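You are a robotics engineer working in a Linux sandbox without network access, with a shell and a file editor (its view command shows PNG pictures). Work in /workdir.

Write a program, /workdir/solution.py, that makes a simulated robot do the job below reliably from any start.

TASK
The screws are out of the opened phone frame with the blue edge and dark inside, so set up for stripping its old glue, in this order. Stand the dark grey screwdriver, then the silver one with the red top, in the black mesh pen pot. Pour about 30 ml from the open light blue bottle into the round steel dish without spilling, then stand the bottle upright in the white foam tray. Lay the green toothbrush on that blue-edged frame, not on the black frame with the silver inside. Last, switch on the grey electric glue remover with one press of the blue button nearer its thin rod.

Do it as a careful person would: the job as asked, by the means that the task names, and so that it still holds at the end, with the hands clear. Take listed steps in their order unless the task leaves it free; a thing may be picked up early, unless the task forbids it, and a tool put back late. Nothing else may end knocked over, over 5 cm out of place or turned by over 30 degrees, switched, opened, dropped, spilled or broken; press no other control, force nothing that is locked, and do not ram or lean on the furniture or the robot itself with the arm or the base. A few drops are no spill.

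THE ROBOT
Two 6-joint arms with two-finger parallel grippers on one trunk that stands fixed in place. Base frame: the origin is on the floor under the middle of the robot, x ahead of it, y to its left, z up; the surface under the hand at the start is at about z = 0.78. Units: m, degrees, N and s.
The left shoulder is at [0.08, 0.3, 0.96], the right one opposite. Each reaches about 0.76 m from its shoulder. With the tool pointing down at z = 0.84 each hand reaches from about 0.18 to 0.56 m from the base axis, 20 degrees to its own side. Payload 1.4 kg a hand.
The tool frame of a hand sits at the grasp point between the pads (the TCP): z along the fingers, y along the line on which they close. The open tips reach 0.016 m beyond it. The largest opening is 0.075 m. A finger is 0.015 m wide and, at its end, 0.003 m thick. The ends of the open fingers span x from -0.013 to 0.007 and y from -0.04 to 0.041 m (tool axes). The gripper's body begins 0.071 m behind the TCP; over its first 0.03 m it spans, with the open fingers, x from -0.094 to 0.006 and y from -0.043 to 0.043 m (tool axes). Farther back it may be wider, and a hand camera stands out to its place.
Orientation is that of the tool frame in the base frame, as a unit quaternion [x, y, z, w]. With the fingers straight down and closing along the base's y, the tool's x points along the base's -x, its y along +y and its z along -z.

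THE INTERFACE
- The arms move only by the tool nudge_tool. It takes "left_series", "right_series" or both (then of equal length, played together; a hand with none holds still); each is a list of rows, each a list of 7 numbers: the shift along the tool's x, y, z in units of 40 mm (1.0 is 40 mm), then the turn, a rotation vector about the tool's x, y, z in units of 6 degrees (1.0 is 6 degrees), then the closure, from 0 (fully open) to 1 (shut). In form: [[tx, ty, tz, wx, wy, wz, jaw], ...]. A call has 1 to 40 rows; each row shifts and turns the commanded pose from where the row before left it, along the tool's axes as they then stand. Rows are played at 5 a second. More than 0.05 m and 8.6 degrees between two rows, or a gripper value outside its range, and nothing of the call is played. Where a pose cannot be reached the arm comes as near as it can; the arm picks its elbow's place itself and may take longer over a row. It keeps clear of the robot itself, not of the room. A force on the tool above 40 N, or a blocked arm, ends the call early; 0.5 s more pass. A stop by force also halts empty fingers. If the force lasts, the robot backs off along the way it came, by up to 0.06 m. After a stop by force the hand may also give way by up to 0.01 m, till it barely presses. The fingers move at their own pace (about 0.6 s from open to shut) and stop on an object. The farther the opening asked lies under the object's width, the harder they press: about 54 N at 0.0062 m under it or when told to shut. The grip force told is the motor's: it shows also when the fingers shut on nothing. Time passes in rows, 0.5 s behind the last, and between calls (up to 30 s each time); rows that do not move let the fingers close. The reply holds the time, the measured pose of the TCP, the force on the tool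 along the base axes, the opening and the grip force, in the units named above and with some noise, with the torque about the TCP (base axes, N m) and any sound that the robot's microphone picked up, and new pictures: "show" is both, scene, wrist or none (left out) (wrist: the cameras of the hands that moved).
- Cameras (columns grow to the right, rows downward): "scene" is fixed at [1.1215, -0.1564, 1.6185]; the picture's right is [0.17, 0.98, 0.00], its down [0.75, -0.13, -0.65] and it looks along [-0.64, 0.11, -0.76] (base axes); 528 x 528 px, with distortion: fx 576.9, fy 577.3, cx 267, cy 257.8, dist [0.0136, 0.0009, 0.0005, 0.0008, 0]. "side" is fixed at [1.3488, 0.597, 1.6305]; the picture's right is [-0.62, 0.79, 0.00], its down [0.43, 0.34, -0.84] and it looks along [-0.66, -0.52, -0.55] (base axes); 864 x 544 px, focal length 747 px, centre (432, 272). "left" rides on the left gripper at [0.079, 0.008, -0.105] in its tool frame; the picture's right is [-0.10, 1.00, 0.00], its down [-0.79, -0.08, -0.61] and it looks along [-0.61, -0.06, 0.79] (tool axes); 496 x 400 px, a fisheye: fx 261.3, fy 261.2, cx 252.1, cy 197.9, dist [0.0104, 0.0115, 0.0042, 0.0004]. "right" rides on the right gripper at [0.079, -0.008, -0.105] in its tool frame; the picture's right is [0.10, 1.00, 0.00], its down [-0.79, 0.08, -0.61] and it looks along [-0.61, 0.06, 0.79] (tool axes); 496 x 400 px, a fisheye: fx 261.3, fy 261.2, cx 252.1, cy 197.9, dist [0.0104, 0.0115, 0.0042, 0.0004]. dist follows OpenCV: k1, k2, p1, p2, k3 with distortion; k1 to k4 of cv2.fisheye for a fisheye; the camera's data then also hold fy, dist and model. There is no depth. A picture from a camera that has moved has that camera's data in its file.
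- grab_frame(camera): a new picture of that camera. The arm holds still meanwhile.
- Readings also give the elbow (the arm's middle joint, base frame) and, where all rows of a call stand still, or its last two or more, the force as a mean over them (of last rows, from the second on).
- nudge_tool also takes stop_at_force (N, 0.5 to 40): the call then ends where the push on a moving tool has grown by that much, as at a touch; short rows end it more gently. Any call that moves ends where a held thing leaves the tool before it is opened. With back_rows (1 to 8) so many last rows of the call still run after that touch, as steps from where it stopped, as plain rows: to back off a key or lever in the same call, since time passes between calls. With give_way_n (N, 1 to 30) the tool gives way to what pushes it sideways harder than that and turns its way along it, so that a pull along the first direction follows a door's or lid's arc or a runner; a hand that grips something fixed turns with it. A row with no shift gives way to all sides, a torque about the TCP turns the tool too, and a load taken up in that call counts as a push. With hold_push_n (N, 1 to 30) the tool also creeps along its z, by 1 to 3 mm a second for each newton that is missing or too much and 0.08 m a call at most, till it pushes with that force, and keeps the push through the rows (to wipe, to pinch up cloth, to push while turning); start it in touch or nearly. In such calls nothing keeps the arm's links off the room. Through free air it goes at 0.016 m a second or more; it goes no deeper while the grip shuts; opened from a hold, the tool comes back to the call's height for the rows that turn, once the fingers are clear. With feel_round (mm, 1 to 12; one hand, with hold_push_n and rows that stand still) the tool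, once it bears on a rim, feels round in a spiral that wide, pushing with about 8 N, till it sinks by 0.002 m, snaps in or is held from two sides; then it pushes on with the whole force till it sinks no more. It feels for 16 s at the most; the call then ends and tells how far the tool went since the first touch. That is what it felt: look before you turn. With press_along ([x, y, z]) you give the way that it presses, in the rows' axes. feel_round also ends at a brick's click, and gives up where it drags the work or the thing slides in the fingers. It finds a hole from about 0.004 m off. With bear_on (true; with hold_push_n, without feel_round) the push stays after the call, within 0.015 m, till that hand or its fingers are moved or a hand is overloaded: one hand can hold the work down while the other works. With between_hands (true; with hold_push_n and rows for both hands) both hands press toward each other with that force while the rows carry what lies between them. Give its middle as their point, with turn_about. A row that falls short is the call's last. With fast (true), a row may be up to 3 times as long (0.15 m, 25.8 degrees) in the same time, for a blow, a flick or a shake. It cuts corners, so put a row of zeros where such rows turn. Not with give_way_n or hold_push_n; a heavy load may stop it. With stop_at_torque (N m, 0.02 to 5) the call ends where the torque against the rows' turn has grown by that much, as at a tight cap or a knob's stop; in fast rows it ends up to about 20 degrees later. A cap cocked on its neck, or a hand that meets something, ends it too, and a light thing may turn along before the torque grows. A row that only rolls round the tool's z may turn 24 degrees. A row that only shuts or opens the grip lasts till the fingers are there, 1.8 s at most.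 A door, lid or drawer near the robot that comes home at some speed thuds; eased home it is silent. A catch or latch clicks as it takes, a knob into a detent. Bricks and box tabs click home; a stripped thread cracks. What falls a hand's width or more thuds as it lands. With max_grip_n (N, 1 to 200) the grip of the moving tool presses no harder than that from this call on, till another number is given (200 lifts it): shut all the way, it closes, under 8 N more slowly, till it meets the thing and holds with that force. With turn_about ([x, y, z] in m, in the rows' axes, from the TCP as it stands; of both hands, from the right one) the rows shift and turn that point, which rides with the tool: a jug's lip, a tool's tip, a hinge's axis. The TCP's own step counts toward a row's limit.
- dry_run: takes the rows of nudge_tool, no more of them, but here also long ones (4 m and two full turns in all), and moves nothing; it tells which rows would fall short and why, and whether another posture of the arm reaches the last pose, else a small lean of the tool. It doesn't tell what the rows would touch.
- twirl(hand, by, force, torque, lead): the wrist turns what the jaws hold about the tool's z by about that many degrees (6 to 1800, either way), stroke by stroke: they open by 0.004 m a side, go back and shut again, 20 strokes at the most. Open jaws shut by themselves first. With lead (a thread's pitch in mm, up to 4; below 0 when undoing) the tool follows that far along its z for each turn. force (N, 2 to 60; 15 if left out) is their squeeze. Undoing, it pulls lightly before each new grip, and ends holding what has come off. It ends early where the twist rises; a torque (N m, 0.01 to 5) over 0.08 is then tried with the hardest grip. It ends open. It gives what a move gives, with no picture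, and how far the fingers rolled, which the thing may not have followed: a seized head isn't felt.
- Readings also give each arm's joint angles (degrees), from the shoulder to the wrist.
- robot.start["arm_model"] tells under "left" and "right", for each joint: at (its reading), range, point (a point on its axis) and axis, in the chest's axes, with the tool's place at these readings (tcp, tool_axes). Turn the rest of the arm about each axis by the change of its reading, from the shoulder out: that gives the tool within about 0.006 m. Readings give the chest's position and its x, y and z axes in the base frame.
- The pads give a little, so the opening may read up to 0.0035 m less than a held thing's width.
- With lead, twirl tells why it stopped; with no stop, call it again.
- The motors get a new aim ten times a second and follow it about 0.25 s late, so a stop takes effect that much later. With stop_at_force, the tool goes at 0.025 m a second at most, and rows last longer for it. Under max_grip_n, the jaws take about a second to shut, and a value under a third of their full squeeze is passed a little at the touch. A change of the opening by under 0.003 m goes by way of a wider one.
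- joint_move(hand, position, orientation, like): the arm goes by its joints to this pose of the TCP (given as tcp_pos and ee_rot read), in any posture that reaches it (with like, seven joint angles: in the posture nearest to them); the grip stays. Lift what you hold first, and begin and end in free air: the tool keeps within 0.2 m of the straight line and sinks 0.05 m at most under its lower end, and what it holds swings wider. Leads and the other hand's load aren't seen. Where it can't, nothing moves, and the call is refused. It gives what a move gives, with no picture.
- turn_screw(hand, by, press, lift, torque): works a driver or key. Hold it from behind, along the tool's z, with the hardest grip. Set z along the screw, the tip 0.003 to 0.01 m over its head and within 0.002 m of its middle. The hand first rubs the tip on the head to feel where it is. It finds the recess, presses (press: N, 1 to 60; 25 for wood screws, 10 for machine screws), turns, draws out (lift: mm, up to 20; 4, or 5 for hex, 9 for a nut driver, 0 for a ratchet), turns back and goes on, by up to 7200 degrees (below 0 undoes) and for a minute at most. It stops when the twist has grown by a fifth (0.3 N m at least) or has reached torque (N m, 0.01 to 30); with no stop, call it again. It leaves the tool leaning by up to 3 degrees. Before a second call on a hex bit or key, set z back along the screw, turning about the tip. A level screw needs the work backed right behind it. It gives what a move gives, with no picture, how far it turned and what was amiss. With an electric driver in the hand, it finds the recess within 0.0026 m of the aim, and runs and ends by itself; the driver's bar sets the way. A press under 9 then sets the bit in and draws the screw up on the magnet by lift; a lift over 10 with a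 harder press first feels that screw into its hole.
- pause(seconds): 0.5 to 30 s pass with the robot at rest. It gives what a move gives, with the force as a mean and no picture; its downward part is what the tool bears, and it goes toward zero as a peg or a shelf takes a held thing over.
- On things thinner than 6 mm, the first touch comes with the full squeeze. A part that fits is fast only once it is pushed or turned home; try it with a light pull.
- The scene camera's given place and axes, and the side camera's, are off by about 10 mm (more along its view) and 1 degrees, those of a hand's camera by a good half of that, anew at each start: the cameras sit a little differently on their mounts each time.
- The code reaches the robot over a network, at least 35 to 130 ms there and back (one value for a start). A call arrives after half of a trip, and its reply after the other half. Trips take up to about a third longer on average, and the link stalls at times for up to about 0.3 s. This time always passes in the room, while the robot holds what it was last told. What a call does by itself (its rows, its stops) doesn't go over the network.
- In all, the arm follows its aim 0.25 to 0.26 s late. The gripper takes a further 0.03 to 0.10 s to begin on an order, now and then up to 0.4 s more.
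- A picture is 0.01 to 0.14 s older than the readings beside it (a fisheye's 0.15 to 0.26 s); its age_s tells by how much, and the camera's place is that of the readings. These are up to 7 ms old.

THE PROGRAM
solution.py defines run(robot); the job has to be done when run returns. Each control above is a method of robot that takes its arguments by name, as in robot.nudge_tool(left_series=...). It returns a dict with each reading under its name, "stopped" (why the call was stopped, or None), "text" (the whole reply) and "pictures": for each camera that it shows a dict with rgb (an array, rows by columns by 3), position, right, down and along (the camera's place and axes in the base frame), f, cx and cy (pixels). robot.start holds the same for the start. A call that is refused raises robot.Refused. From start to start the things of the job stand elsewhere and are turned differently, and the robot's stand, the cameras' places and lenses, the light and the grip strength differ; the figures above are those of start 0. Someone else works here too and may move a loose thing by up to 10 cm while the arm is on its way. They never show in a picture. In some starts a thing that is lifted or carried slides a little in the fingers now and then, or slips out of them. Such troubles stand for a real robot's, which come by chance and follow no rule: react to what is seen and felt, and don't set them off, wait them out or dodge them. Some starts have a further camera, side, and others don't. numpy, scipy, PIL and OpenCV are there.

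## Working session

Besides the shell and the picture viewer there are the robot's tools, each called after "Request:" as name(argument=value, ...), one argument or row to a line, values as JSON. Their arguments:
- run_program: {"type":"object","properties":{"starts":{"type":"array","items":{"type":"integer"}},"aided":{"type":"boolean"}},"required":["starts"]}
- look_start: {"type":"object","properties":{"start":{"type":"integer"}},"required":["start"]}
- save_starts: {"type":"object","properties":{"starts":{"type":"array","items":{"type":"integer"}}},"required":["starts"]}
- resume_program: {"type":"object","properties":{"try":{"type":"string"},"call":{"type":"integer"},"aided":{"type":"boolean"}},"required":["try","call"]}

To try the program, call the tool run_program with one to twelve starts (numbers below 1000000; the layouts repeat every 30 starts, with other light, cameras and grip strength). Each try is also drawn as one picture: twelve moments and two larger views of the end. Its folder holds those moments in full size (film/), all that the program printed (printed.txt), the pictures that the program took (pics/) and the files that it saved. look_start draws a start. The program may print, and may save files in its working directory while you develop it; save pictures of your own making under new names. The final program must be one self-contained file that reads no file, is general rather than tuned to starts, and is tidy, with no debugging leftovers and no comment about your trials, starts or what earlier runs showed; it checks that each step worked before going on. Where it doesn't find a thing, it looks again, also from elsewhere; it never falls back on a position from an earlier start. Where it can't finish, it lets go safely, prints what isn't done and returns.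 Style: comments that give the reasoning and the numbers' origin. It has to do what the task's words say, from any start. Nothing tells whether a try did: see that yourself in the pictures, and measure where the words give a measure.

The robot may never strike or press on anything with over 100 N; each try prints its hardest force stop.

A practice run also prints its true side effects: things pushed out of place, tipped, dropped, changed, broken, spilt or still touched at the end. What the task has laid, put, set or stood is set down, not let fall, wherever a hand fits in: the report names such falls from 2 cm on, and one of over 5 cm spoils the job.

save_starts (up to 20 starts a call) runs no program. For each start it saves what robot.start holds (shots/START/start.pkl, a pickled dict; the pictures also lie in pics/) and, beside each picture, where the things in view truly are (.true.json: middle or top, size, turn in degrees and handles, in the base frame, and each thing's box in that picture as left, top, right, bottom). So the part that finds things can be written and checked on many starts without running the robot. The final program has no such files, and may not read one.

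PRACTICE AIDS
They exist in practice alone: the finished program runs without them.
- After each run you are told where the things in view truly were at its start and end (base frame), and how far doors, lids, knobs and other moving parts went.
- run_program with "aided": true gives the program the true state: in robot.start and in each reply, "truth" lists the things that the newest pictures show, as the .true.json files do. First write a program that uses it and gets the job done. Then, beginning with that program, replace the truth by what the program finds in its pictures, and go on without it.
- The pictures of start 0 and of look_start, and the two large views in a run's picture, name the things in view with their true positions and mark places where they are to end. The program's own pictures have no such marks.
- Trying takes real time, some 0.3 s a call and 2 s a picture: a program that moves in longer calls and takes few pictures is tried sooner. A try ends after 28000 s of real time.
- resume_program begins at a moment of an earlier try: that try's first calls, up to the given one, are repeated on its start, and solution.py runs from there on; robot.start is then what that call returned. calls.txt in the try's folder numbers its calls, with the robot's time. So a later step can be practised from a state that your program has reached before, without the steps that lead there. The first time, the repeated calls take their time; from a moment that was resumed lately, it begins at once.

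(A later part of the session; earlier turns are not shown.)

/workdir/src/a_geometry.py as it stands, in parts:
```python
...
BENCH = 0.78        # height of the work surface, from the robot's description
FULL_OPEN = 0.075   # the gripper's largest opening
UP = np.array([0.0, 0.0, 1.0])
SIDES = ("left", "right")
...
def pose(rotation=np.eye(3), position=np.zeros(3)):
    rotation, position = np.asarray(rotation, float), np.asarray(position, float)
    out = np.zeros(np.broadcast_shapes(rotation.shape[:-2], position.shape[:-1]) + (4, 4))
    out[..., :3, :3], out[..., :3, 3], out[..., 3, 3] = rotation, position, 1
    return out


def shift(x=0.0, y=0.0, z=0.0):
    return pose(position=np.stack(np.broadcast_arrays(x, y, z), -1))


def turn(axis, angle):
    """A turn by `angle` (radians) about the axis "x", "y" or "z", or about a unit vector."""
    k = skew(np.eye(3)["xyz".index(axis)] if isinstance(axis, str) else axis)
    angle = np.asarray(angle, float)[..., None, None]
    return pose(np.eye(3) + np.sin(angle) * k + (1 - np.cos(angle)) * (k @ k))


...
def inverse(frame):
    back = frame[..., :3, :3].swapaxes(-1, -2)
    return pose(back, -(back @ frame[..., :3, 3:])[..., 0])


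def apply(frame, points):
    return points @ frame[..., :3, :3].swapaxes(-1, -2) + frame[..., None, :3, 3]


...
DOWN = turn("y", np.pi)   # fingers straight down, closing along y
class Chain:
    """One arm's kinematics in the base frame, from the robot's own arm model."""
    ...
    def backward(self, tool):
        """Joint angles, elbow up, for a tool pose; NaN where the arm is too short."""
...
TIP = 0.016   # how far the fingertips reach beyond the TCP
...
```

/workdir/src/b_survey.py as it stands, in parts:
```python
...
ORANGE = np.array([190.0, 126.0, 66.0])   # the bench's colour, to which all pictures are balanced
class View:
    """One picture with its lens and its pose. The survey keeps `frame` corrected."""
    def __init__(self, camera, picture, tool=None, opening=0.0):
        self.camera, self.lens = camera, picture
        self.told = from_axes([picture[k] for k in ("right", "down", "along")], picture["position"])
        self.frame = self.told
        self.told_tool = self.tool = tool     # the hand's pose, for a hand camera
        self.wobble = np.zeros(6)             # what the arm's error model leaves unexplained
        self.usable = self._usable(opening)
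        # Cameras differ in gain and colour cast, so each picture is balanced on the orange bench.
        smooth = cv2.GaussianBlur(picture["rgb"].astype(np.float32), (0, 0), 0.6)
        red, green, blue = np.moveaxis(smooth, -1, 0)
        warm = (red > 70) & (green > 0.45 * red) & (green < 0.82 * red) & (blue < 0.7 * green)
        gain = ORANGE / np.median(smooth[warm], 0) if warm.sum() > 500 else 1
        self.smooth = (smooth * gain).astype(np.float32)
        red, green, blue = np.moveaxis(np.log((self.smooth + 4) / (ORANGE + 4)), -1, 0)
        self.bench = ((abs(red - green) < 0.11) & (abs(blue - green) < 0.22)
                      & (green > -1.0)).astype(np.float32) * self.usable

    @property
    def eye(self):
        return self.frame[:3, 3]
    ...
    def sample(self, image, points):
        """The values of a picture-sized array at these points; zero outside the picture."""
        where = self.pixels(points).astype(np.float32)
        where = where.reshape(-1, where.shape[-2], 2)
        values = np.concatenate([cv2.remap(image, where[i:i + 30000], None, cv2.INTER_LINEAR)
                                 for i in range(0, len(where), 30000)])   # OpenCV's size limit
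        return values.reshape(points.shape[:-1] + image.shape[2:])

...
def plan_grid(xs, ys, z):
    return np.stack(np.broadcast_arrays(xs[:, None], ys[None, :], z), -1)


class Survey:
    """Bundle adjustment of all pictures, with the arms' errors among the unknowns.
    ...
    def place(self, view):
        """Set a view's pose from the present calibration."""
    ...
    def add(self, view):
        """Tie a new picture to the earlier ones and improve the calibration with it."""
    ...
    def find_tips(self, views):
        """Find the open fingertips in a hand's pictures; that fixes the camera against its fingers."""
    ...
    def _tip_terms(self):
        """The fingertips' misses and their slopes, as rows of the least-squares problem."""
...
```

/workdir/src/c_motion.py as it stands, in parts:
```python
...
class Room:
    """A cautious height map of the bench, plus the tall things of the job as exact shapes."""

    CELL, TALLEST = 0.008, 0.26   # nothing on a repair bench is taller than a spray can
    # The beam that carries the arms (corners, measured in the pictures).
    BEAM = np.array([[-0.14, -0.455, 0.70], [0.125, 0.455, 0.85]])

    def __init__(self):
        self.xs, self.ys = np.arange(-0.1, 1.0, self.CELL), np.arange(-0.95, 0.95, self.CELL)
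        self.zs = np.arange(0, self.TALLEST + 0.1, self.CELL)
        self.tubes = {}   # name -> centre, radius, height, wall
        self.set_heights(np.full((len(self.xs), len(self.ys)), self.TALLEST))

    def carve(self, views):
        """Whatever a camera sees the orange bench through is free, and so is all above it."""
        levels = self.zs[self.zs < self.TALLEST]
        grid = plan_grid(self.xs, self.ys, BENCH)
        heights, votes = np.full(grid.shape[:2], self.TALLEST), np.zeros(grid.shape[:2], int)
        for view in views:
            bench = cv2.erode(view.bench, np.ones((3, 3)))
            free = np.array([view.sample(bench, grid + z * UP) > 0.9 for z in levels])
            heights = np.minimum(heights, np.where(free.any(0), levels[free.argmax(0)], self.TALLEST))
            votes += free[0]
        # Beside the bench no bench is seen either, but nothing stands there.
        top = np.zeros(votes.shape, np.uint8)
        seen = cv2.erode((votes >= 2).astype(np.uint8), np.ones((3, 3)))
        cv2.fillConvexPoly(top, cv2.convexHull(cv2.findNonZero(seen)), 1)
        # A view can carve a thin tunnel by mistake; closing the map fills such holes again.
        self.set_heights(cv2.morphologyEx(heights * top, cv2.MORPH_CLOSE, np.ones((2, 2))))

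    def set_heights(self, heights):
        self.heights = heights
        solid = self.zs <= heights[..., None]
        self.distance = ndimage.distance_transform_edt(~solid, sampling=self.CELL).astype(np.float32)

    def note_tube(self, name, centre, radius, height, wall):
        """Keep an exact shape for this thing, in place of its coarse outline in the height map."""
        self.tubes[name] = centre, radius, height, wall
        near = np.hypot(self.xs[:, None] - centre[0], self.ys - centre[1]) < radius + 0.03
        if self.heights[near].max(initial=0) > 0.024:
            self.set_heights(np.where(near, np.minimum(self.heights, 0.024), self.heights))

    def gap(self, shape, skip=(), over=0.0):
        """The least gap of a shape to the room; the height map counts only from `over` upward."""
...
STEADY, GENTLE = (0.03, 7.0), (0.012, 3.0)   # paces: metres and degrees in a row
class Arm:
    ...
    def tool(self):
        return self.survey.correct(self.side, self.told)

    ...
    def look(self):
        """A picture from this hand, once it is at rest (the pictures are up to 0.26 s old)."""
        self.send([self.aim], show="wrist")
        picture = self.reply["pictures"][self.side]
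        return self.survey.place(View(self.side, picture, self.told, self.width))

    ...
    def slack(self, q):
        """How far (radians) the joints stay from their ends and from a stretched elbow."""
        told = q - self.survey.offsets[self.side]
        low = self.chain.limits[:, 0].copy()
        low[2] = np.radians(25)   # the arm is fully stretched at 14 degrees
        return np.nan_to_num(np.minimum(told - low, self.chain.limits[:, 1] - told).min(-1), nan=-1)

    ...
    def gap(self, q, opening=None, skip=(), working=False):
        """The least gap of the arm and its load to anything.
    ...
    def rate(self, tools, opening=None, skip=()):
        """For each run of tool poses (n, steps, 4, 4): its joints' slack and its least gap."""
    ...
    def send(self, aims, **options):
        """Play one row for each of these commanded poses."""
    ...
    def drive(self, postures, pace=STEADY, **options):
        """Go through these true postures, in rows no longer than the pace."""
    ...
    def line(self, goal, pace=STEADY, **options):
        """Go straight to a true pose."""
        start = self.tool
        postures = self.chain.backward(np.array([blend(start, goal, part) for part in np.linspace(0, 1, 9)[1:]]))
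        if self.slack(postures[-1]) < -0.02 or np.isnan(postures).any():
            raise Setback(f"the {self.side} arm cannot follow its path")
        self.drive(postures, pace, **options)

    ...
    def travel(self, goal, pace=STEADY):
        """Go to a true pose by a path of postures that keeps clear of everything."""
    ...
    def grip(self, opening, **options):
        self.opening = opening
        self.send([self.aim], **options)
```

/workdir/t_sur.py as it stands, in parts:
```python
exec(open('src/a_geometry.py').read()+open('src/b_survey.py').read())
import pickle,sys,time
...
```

View /workdir/view/a.png

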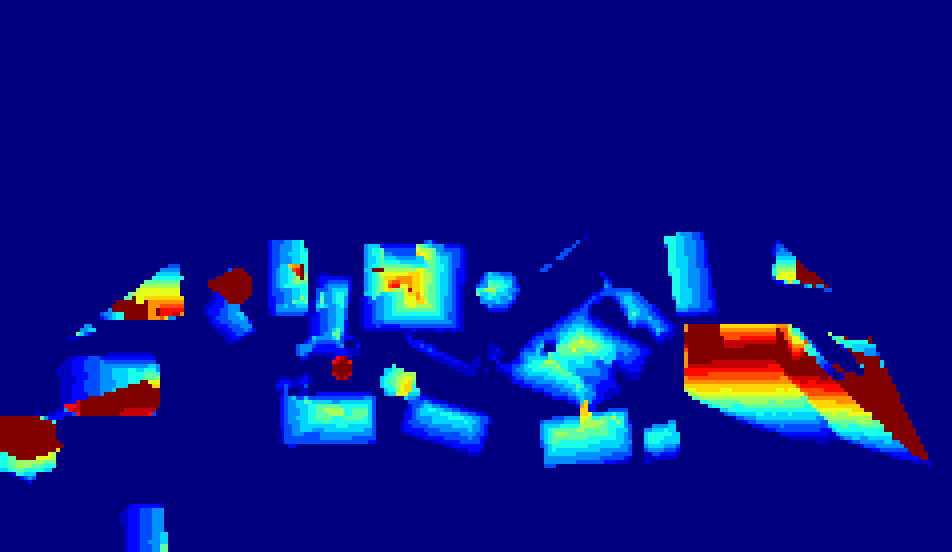

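```bash
cd /workdir
python3 - <<'E'
s=open('src/c_motion.py').read()
a=s.index('    def carve(self');b=s.index('    def set_heights')
s=s[:a]+'''    def carve(self, views):
        """Wherever a camera sees the bench or its mat through a point, that point is free."""
        levels = self.zs[self.zs < self.TALLEST]
        grid = plan_grid(self.xs, self.ys, BENCH)
        hull, votes = np.full(grid.shape[:2], self.TALLEST), np.zeros(grid.shape[:2], int)
        for view in views:
            ground = cv2.erode(view.ground, np.ones((3, 3)))
            free = np.array([view.sample(ground, grid + z * UP) > 0.9 for z in levels])
            hull = np.minimum(hull, np.where(free.any(0), levels[free.argmax(0)], self.TALLEST))
            votes += free[0]
        # Beside the bench no bench is seen either, but nothing stands there.
        top = np.zeros(votes.shape, np.uint8)
        seen = cv2.erode((votes >= 2).astype(np.uint8), np.ones((3, 3)))
        cv2.fillConvexPoly(top, cv2.convexHull(cv2.findNonZero(seen)), 1)
        hull = ndimage.grey_opening(hull * top, 3)
        # Over a flat thing the carving leaves a tent, which rises no steeper than the cameras look
        # down. Only what is steeper or higher than that counts as tall.
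        inward = ndimage.distance_transform_edt(hull > 0, sampling=self.CELL)
        tall = ndimage.binary_dilation(hull > np.minimum(0.045 + inward, 0.12), iterations=5)
        self.set_heights(np.where(tall, hull, np.minimum(hull, self.FLAT)))

'''+s[b:]
s=s.replace('''    CELL, TALLEST = 0.008, 0.26   # nothing on a repair bench is taller than a spray can
''','''    CELL = 0.008
    FLAT, TALLEST = 0.025, 0.26   # phones and tools lying down; a spray can
''')
s=s.replace('0.024:','self.FLAT:').replace('np.minimum(self.heights, 0.024)','np.minimum(self.heights, self.FLAT)')
open('src/c_motion.py','w').write(s)
s=open('src/b_survey.py').read()
s=s.replace('''                      & (green > -1.0)).astype(np.float32) * self.usable
''','''                      & (green > -1.0)).astype(np.float32) * self.usable
        mat = (abs(red - green - 0.45) < 0.2) & (abs(blue - green - 0.85) < 0.25) & (abs(red + 0.6) < 0.45)
        self.ground = np.maximum(self.bench, mat * self.usable)   # with the dark red work mat
''')
open('src/b_survey.py','w').write(s)
E
cat > src/e_job.py <<'E'


# ---------------------------------------------------------------------------
# The job
# ---------------------------------------------------------------------------

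class Cell:
    """The robot at its bench: both arms, the calibration and the obstacles."""

    def __init__(self, robot):
        self.robot, self.room = robot, Room()
        self.survey = Survey({side: Chain(robot.start, side) for side in SIDES})
        self.arms = {side: Arm(robot, side, self.survey, self.room) for side in SIDES}
        self.arms["left"].other, self.arms["right"].other = self.arms["right"], self.arms["left"]
        self.fixed = [camera for camera in ("scene", "side") if camera in robot.start["pictures"]]

    def overview(self):
        """New pictures from the fixed cameras."""
        return [self.survey.place(View(camera, self.robot.grab_frame(camera=camera)["pictures"][camera]))
                for camera in self.fixed]

    def rest_pose(self, arm):
        """High and drawn in, where the hand hides nothing and is clear of the tallest thing."""
        return shift(0.27, arm.chain.base[1], BENCH + 0.33) @ turn("y", -0.6) @ DOWN

    def park(self, arm):
        if np.linalg.norm((arm.tool - self.rest_pose(arm))[:3, 3]) > 0.03:
            arm.travel(self.rest_pose(arm))

    def rise(self, arm):
        """Leave the start posture. Nothing is known of the bench yet, so the way is upward."""
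        inward = -np.sign(arm.chain.base[1])
        arm.line(shift(y=0.006 * inward, z=0.03) @ arm.tool, GENTLE)
        arm.grip(0.0)   # shut fingers are 2 cm slimmer on each side
        arm.line(shift(y=0.015 * inward, z=0.07) @ arm.tool)
        arm.line(self.rest_pose(arm))

    def look_round(self, arm, count):
        """Take pictures of the bench from postures as unlike each other as possible."""
        survey = self.survey
        mine = [view for view in survey.views if view.camera == arm.side]
        tried = [np.nan_to_num(arm.chain.backward(view.tool)) for view in mine]
        size = 1500
        tools = (shift(*arm.chain.base[:2]) @ turn("z", arm.random.uniform(-1.3, 1.3, size))
                 @ shift(x=arm.random.uniform(0.25, 0.55, size), z=BENCH + arm.random.uniform(0.14, 0.33, size))
                 @ turn("y", -arm.random.uniform(-0.1, 0.7, size)) @ turn("x", arm.random.uniform(-0.45, 0.45, size))
                 @ DOWN @ turn("z", arm.random.uniform(-1.6, 1.6, size)))
        q = arm.chain.backward(tools)
        good = arm.slack(q) > 0.12
        good[good] = arm.gap(q[good], FULL_OPEN) > 0.035
        tools, q = tools[good], q[good]
        # How many of the marks near this arm each picture would show, within 0.45 m and 45 degrees.
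        marks = survey.marks[np.linalg.norm(survey.marks - arm.chain.base, axis=1) < 0.72]
        lines = apply(inverse(tools @ inverse(mine[0].tool) @ mine[0].frame), marks)
        far = np.linalg.norm(lines, axis=-1)
        shown = ((far < 0.45) & (lines[..., 2] > 0.7 * far) & (lines[..., 1] < 0)).sum(1)
        good = shown >= np.percentile(shown, 60)
        tools, q, chosen = tools[good], q[good], []
        for _ in range(count):
            unlike = np.linalg.norm((q[:, None] - np.array(tried)) * [1.3, 1.3, 1, 1, 1.3, 0.7], axis=-1).min(1)
            chosen.append(unlike.argmax())
            tried.append(q[chosen[-1]])
        arm.opening = FULL_OPEN
        while chosen:
            nearest = min(chosen, key=lambda k: abs(q[k] - arm.q).max())
            chosen.remove(nearest)
            arm.travel(tools[nearest])
            survey.add(arm.look())

    def get_bearings(self):
        """Calibrate the cameras and the arms, and map the obstacles."""
        pictures = self.robot.start["pictures"]
        for arm in self.arms.values():
            self.rise(arm)
        for view in self.overview():
            self.survey.add(view)
        for side, arm in self.arms.items():
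            told = pose(Rotation.from_quat(self.robot.start[side + "_ee_rot"]).as_matrix(),
                        self.robot.start[side + "_tcp_pos"])
            self.survey.add(View(side, pictures[side], told, self.robot.start[side + "_grip_width"]))
        for side, arm in self.arms.items():
            self.look_round(arm, 4)             # above everything that could stand there
            self.room.carve(self.survey.views)
            self.look_round(arm, 3)             # lower, now that the obstacles are known
            self.survey.find_tips([view for view in self.survey.views if view.camera == side][1:])
            self.park(arm)
        self.room.carve(self.survey.views)
E
cat > src/z_dev.py <<'E'

import pickle, time, traceback
class Rec:
    def __init__(s,robot): s.robot=robot;s.start=robot.start;s.Refused=robot.Refused;s.log=[('start',{},robot.start)]
    def __getattr__(s,n):
        def f(**k):
            r=getattr(s.robot,n)(**k);s.log.append((n,k,r));return r
        return f
    def save(s): pickle.dump(s.log,open('log.pkl','wb'))
np.set_printoptions(suppress=True,precision=2,linewidth=200)
F=open('out.txt','w')
def P(*a): print(*a,file=F,flush=True)
def run(robot):
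    robot=Rec(robot)
    try: exp(robot)
    except Exception: P(traceback.format_exc()); print('EXC')
    finally: robot.save()
def dump(c):
    pickle.dump([(v.camera,v.lens,v.told_tool,v.tool,v.frame,v.usable) for v in c.survey.views],open('views.pkl','wb'));np.save('h.npy',c.room.heights)
E
cat > src/z_exp.py <<'E'
def exp(robot):
    t=time.time();c=Cell(robot);c.get_bearings();S=c.survey;dump(c)
    P(time.time()-t,S.agreeing,S._tip_terms()[1]);d=np.radians
    if robot.start['left_tcp_pos'][0]<.3: return
    for s in SIDES:
        a=c.arms[s]
        # a bare spot
        g=plan_grid(c.room.xs,c.room.ys,BENCH);free=ndimage.distance_transform_edt(np.max([v.sample(v.bench,g) for v in S.views[:2]],0)*(c.room.heights==0)>.5)
        pts=g[free>2.9];az=np.arctan2(pts[:,1]-a.chain.base[1],pts[:,0]-.06)
        for tilt in (0,25):
            Ts=pose(position=pts)@turn('z',az)@turn('y',-d(tilt))@DOWN@shift(z=-TIP)
            sl,gp=a.rate(np.stack([Ts,shift(z=.06)@Ts],1),0.0)
            ok=np.flatnonzero((sl>.1)&(gp>.02))
            if not len(ok): continue
            T=Ts[ok[len(ok)*(1 if tilt==0 else 3)//4]];a.grip(0)
            a.travel(shift(z=.06)@T);P(s,tilt,T[:3,3])
            def rep(tag,G): P(tag,'err mm',(a.tool-G)[:3,3]*1e3,'lag',np.degrees(a.chain.backward(a.aim)-a.chain.backward(a.told)),'F',a.reply[s+'_ft_force'])
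            rep('arrive',shift(z=.06)@T)
            z0=a.tool[2,3];S.add(a.look());P('recal dz',(a.tool[2,3]-z0)*1e3)
            G=shift(z=.015)@T;a.line(G,GENTLE);rep('line',G)
            for k in range(4):
                a.drive([a.chain.backward(a.aim)+S.offsets[s]+a.chain.backward(G)-a.chain.backward(a.tool)],GENTLE);rep('settle',G)
            o=[]
            for k in range(11):
                a.send([shift(z=-.0025)@a.aim]);o.append((round(float((a.tool-T)[2,3]*1e3),1),a.reply[s+'_ft_force'][2]))
            P('  down',o);rep('end',T)
            a.line(shift(z=.06)@T)
        c.park(a)
E
cat > build.sh <<'E'
#!/bin/bash
cd /workdir
if [ -n "$1" ]; then cat src/[a-y]_*.py src/z_dev.py src/$1.py > solution.py; else cat src/[a-y]_*.py > solution.py; fi
python3 -m py_compile solution.py
E
chmod +x build.sh; ./build.sh z_exp
python3 - <<'E'
exec(open('/workdir/src/a_geometry.py').read()+open('/workdir/src/b_survey.py').read())
import pickle
st=pickle.load(open('/workdir/shots/0/start.pkl','rb'))
for c in ('scene','side'):
    v=View(c,st['pictures'][c]);print(c,v.bench.mean(),v.ground.mean())
v=View('scene',st['pictures']['scene']);print(np.log((v.smooth[115+170,255]+4)/(ORANGE+4)),v.smooth[285,255])
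E
```

```text
scene 0.37001047 0.383286
side 0.2800245 0.28527114
[-0.53040787 -0.84373757 -0.04983021] [110.1428    51.913     62.597363]
```

Request:
run_program(
  starts=[13,15,19],
)

```text
start 13: the program ran to its end; ended at 8 s after 6 calls; force stops 0; side effects: none; picture: runs/007_start13/film.png
truly, at the start (base frame, m): grey precision screwdriver middle [0.345, 0.264, 0.787], turned 125.0 degrees; pen pot middle [0.34, 0.123, 0.829], turned -142.0 degrees; silver precision screwdriver middle [0.436, 0.362, 0.786], turned -148.0 degrees; alcohol bottle middle [0.585, -0.217, 0.841], turned -161.0 degrees; steel screw dish middle [0.59, -0.07, 0.792], turned -90.0 degrees; foam screen tray top [0.67, -0.22, 0.784], turned -90.0 degrees; cleaning toothbrush middle [0.478, 0.268, 0.786], turned -56.0 degrees; blue phone frame middle [0.398, -0.03, 0.786], turned -123.0 degrees; glue remover power button middle [0.404, -0.121, 0.807], slid to -0.0 (shut 0.0, open 0.002); alcohol bottle cap middle [0.53, -0.27, 0.788], turned -90.0 degrees; grey screwdriver swivel top middle [0.379, 0.215, 0.789], turned to -0.0 degrees (shut 0.0, open 360.0); peeled screen film middle [0.461, -0.213, 0.78], its own corners [[0.386, -0.167, 0.78], [0.378, -0.233, 0.78], [0.538, -0.265, 0.78], [0.541, -0.193, 0.781]], 100% lying open; opening pick middle [0.593, -0.269, 0.78], turned 60.0 degrees; contact cleaner can middle [0.396, -0.397, 0.896], turned 154.0 degrees; opening pick middle [0.602, -0.309, 0.78], turned -70.0 degrees; black phone frame middle [0.383, -0.294, 0.784], turned -90.0 degrees
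truly, at the end (base frame, m): grey precision screwdriver middle [0.345, 0.264, 0.787], turned 125.0 degrees; pen pot middle [0.34, 0.123, 0.829], turned -142.0 degrees; silver precision screwdriver middle [0.436, 0.362, 0.786], turned -148.0 degrees; alcohol bottle middle [0.585, -0.217, 0.841], turned -161.0 degrees; steel screw dish middle [0.59, -0.07, 0.792], turned -90.0 degrees; foam screen tray top [0.67, -0.22, 0.784], turned -90.0 degrees; cleaning toothbrush middle [0.478, 0.268, 0.786], turned -56.0 degrees; blue phone frame middle [0.398, -0.03, 0.786], turned -123.0 degrees; glue remover power button middle [0.404, -0.121, 0.807], slid to -0.0 (shut 0.0, open 0.002); alcohol bottle cap middle [0.53, -0.27, 0.788], turned -90.0 degrees; contact cleaner can middle [0.396, -0.397, 0.896], turned 154.0 degrees; peeled screen film middle [0.461, -0.213, 0.78], its own corners [[0.386, -0.167, 0.78], [0.378, -0.233, 0.78], [0.538, -0.265, 0.78], [0.541, -0.193, 0.781]], 100% lying open; opening pick middle [0.593, -0.269, 0.78], turned 60.0 degrees; opening pick middle [0.602, -0.309, 0.78], turned -70.0 degrees; black phone frame middle [0.383, -0.294, 0.784], turned -90.0 degrees; lint-free wipe middle [0.466, -0.411, 0.784], its own corners [[0.488, -0.367, 0.78], [0.421, -0.412, 0.78], [0.444, -0.455, 0.78], [0.51, -0.411, 0.78]], 100% lying open
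truly, parts that move: glue remover power button slides from 0 (shut) to 2 (open) mm: -0 at the start, -0 to -0 on the way, -0 at the end; grey screwdriver swivel top turns from 0 (shut) to 360 (open) degrees: -0 at the start, -0 to -0 on the way, -0 at the end
EXC

start 15: the program ran to its end; ended at 8 s after 10 calls; force stops 0; side effects: none; picture: runs/007_start15/film.png
truly, at the start (base frame, m): grey precision screwdriver middle [0.395, -0.163, 0.787], turned 80.0 degrees; pen pot middle [0.296, -0.272, 0.829], turned -20.0 degrees; silver precision screwdriver middle [0.528, -0.158, 0.786], turned 167.0 degrees; alcohol bottle middle [0.252, -0.626, 0.841], turned -44.0 degrees; steel screw dish middle [0.332, -0.573, 0.792], turned -135.0 degrees; foam screen tray top [0.283, -0.735, 0.784], turned -135.0 degrees; cleaning toothbrush middle [0.492, -0.255, 0.786], turned -101.0 degrees; blue phone frame middle [0.224, -0.406, 0.786], turned -169.0 degrees; work mat middle [0.225, -0.424, 0.781], turned -135.0 degrees; grey screwdriver swivel top middle [0.385, -0.222, 0.789], turned to -0.0 degrees (shut 0.0, open 360.0); electric glue remover middle [0.139, -0.449, 0.793], turned -42.0 degrees; glue remover rod middle [0.216, -0.517, 0.794], turned to 0.0 degrees (shut 0.0, open 360.0); tweezers spring leg middle [0.353, -0.489, 0.785], turned to -0.0 degrees (shut 0.0, open 3.0); steel tweezers middle [0.356, -0.488, 0.781], turned -164.0 degrees; orange rubber band middle [0.44, -0.409, 0.782]; orange rubber band middle [0.43, -0.437, 0.781]
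truly, at the end (base frame, m): grey precision screwdriver middle [0.395, -0.163, 0.787], turned 80.0 degrees; pen pot middle [0.296, -0.272, 0.829], turned -20.0 degrees; silver precision screwdriver middle [0.528, -0.158, 0.786], turned 167.0 degrees; alcohol bottle middle [0.252, -0.626, 0.841], turned -44.0 degrees; steel screw dish middle [0.332, -0.573, 0.792], turned -135.0 degrees; foam screen tray top [0.283, -0.735, 0.784], turned -135.0 degrees; cleaning toothbrush middle [0.492, -0.255, 0.786], turned -101.0 degrees; blue phone frame middle [0.224, -0.406, 0.786], turned -169.0 degrees; work mat middle [0.225, -0.424, 0.781], turned -135.0 degrees; grey screwdriver swivel top middle [0.385, -0.222, 0.789], turned to -0.0 degrees (shut 0.0, open 360.0); electric glue remover middle [0.139, -0.449, 0.793], turned -42.0 degrees; glue remover rod middle [0.216, -0.517, 0.794], turned to 0.0 degrees (shut 0.0, open 360.0); tweezers spring leg middle [0.353, -0.489, 0.785], turned to -0.0 degrees (shut 0.0, open 3.0); steel tweezers middle [0.356, -0.488, 0.781], turned -164.0 degrees; orange rubber band middle [0.44, -0.409, 0.782]; orange rubber band middle [0.43, -0.437, 0.781]
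truly, parts that move: grey screwdriver swivel top turns from 0 (shut) to 360 (open) degrees: -0 at the start, -0 to -0 on the way, -0 at the end; glue remover rod turns from 0 (shut) to 360 (open) degrees: 0 at the start, 0 to 0 on the way, 0 at the end; tweezers spring leg turns from 0 (shut) to 3 (open) degrees: -0 at the start, -0 to -0 on the way, -0 at the end
EXC

start 19: the program ran to its end; ended at 12 s after 10 calls; force stops 0; side effects: none; picture: runs/007_start19/film.png
truly, at the start (base frame, m): grey precision screwdriver middle [0.389, 0.153, 0.787], turned 16.0 degrees; pen pot middle [0.412, 0.072, 0.829], turned 5.0 degrees; silver precision screwdriver middle [0.486, 0.312, 0.786], turned -148.0 degrees; alcohol bottle middle [0.633, -0.207, 0.841], turned -107.0 degrees; steel screw dish middle [0.64, -0.12, 0.792], turned -90.0 degrees; foam screen tray top [0.72, -0.27, 0.784], turned -90.0 degrees; cleaning toothbrush middle [0.528, 0.218, 0.786], turned -56.0 degrees; blue phone frame middle [0.448, -0.08, 0.786], turned -123.0 degrees; glue remover power button middle [0.454, -0.171, 0.807], slid to -0.0 (shut 0.0, open 0.002); black phone frame middle [0.433, -0.344, 0.784], turned -90.0 degrees; glue remover speed button middle [0.413, -0.173, 0.807], slid to -0.0 (shut 0.0, open 0.002); contact cleaner can middle [0.446, -0.447, 0.896], turned 154.0 degrees; electric glue remover middle [0.421, -0.173, 0.794], turned 3.0 degrees; peeled screen film middle [0.511, -0.263, 0.78], its own corners [[0.436, -0.217, 0.78], [0.428, -0.283, 0.78], [0.588, -0.315, 0.78], [0.591, -0.243, 0.781]], 100% lying open; screen glue tube middle [0.517, 0.366, 0.79], turned -138.0 degrees; silver screwdriver swivel top middle [0.544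, 0.347, 0.789], turned to -0.0 degrees (shut 0.0, open 360.0)
truly, at the end (base frame, m): grey precision screwdriver middle [0.389, 0.153, 0.787], turned 16.0 degrees; pen pot middle [0.412, 0.072, 0.829], turned 5.0 degrees; silver precision screwdriver middle [0.486, 0.312, 0.786], turned -148.0 degrees; alcohol bottle middle [0.633, -0.207, 0.841], turned -107.0 degrees; steel screw dish middle [0.64, -0.12, 0.792], turned -90.0 degrees; foam screen tray top [0.72, -0.27, 0.784], turned -90.0 degrees; cleaning toothbrush middle [0.528, 0.218, 0.786], turned -56.0 degrees; blue phone frame middle [0.448, -0.08, 0.786], turned -123.0 degrees; glue remover power button middle [0.454, -0.171, 0.807], slid to -0.0 (shut 0.0, open 0.002); contact cleaner spray button middle [0.446, -0.447, 1.021], slid to -0.0 (shut 0.0, open 0.002); contact cleaner can middle [0.446, -0.447, 0.896], turned 154.0 degrees; glue remover speed button middle [0.413, -0.173, 0.807], slid to -0.0 (shut 0.0, open 0.002); grey screwdriver swivel top middle [0.332, 0.136, 0.788], turned to -0.0 degrees (shut 0.0, open 360.0); black phone frame middle [0.433, -0.344, 0.784], turned -90.0 degrees; electric glue remover middle [0.421, -0.173, 0.794], turned 3.0 degrees; phone middle [0.445, 0.46, 0.784], turned -82.0 degrees
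truly, parts that move: glue remover power button slides from 0 (shut) to 2 (open) mm: -0 at the start, -0 to -0 on the way, -0 at the end; glue remover speed button slides from 0 (shut) to 2 (open) mm: -0 at the start, -0 to -0 on the way, -0 at the end; silver screwdriver swivel top turns from 0 (shut) to 360 (open) degrees: -0 at the start, -0 to -0 on the way, -0 at the end; glue remover rod turns from 0 (shut) to 360 (open) degrees: 0 at the start, 0 to 0 on the way, 0 at the end; contact cleaner spray button slides from 0 (shut) to 2 (open) mm: -0 at the start, -0 to -0 on the way, -0 at the end; grey screwdriver swivel top turns from 0 (shut) to 360 (open) degrees: -0 at the start, -0 to -0 on the way, -0 at the end
EXC
```

```bash
cd /workdir; cat build.sh; for d in runs/007_start*; do echo == $d; tail -20 $d/out.txt; done; wc -l src/*
```

```text
#!/bin/bash
cd /workdir
if [ -n "$1" ]; then cat src/[a-y]_*.py src/z_dev.py src/$1.py > solution.py; else cat src/[a-y]_*.py > solution.py; fi
python3 -m py_compile solution.py
== runs/007_start13
Traceback (most recent call last):
  File "solution.py", line 837, in run
    try: exp(robot)
         ~~~^^^^^^^
  File "solution.py", line 843, in exp
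    t=time.time();c=Cell(robot);c.get_bearings();S=c.survey;dump(c)
                                ~~~~~~~~~~~~~~^^
  File "solution.py", line 809, in get_bearings
    self.rise(arm)
    ~~~~~~~~~^^^^^
  File "solution.py", line 770, in rise
    arm.line(shift(y=0.015 * inward, z=0.07) @ arm.tool)
    ~~~~~~~~^^^^^^^^^^^^^^^^^^^^^^^^^^^^^^^^^^^^^^^^^^^^
  File "solution.py", line 686, in line
    raise Setback(f"the {self.side} arm cannot follow its path")
<run_path>.Setback: the right arm cannot follow its path

== runs/007_start15
        a, q, axis, out, overwrite_input, method, keepdims, weights)
    return _ureduce(a,
                    func=_quantile_ureduce_func,
    ...<5 lines>...
                    overwrite_input=overwrite_input,
                    method=method)
    r = func(a, **kwargs)
    result = _quantile(arr,
                       quantiles=q,
    ...<2 lines>...
                       out=out,
                       weights=wgt)
    previous = arr[previous_indexes]
               ~~~^^^^^^^^^^^^^^^^^^
IndexError: index 0 is out of bounds for axis 0 with size 0

== runs/007_start19
        a, q, axis, out, overwrite_input, method, keepdims, weights)
    return _ureduce(a,
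                    func=_quantile_ureduce_func,
    ...<5 lines>...
                    overwrite_input=overwrite_input,
                    method=method)
    r = func(a, **kwargs)
    result = _quantile(arr,
                       quantiles=q,
    ...<2 lines>...
                       out=out,
                       weights=wgt)
    previous = arr[previous_indexes]
               ~~~^^^^^^^^^^^^^^^^^^
IndexError: index 0 is out of bounds for axis 0 with size 0

  174 src/a_geometry.py
  296 src/b_survey.py
  265 src/c_motion.py
   87 src/e_job.py
   19 src/z_dev.py
   28 src/z_exp.py
  869 total
```

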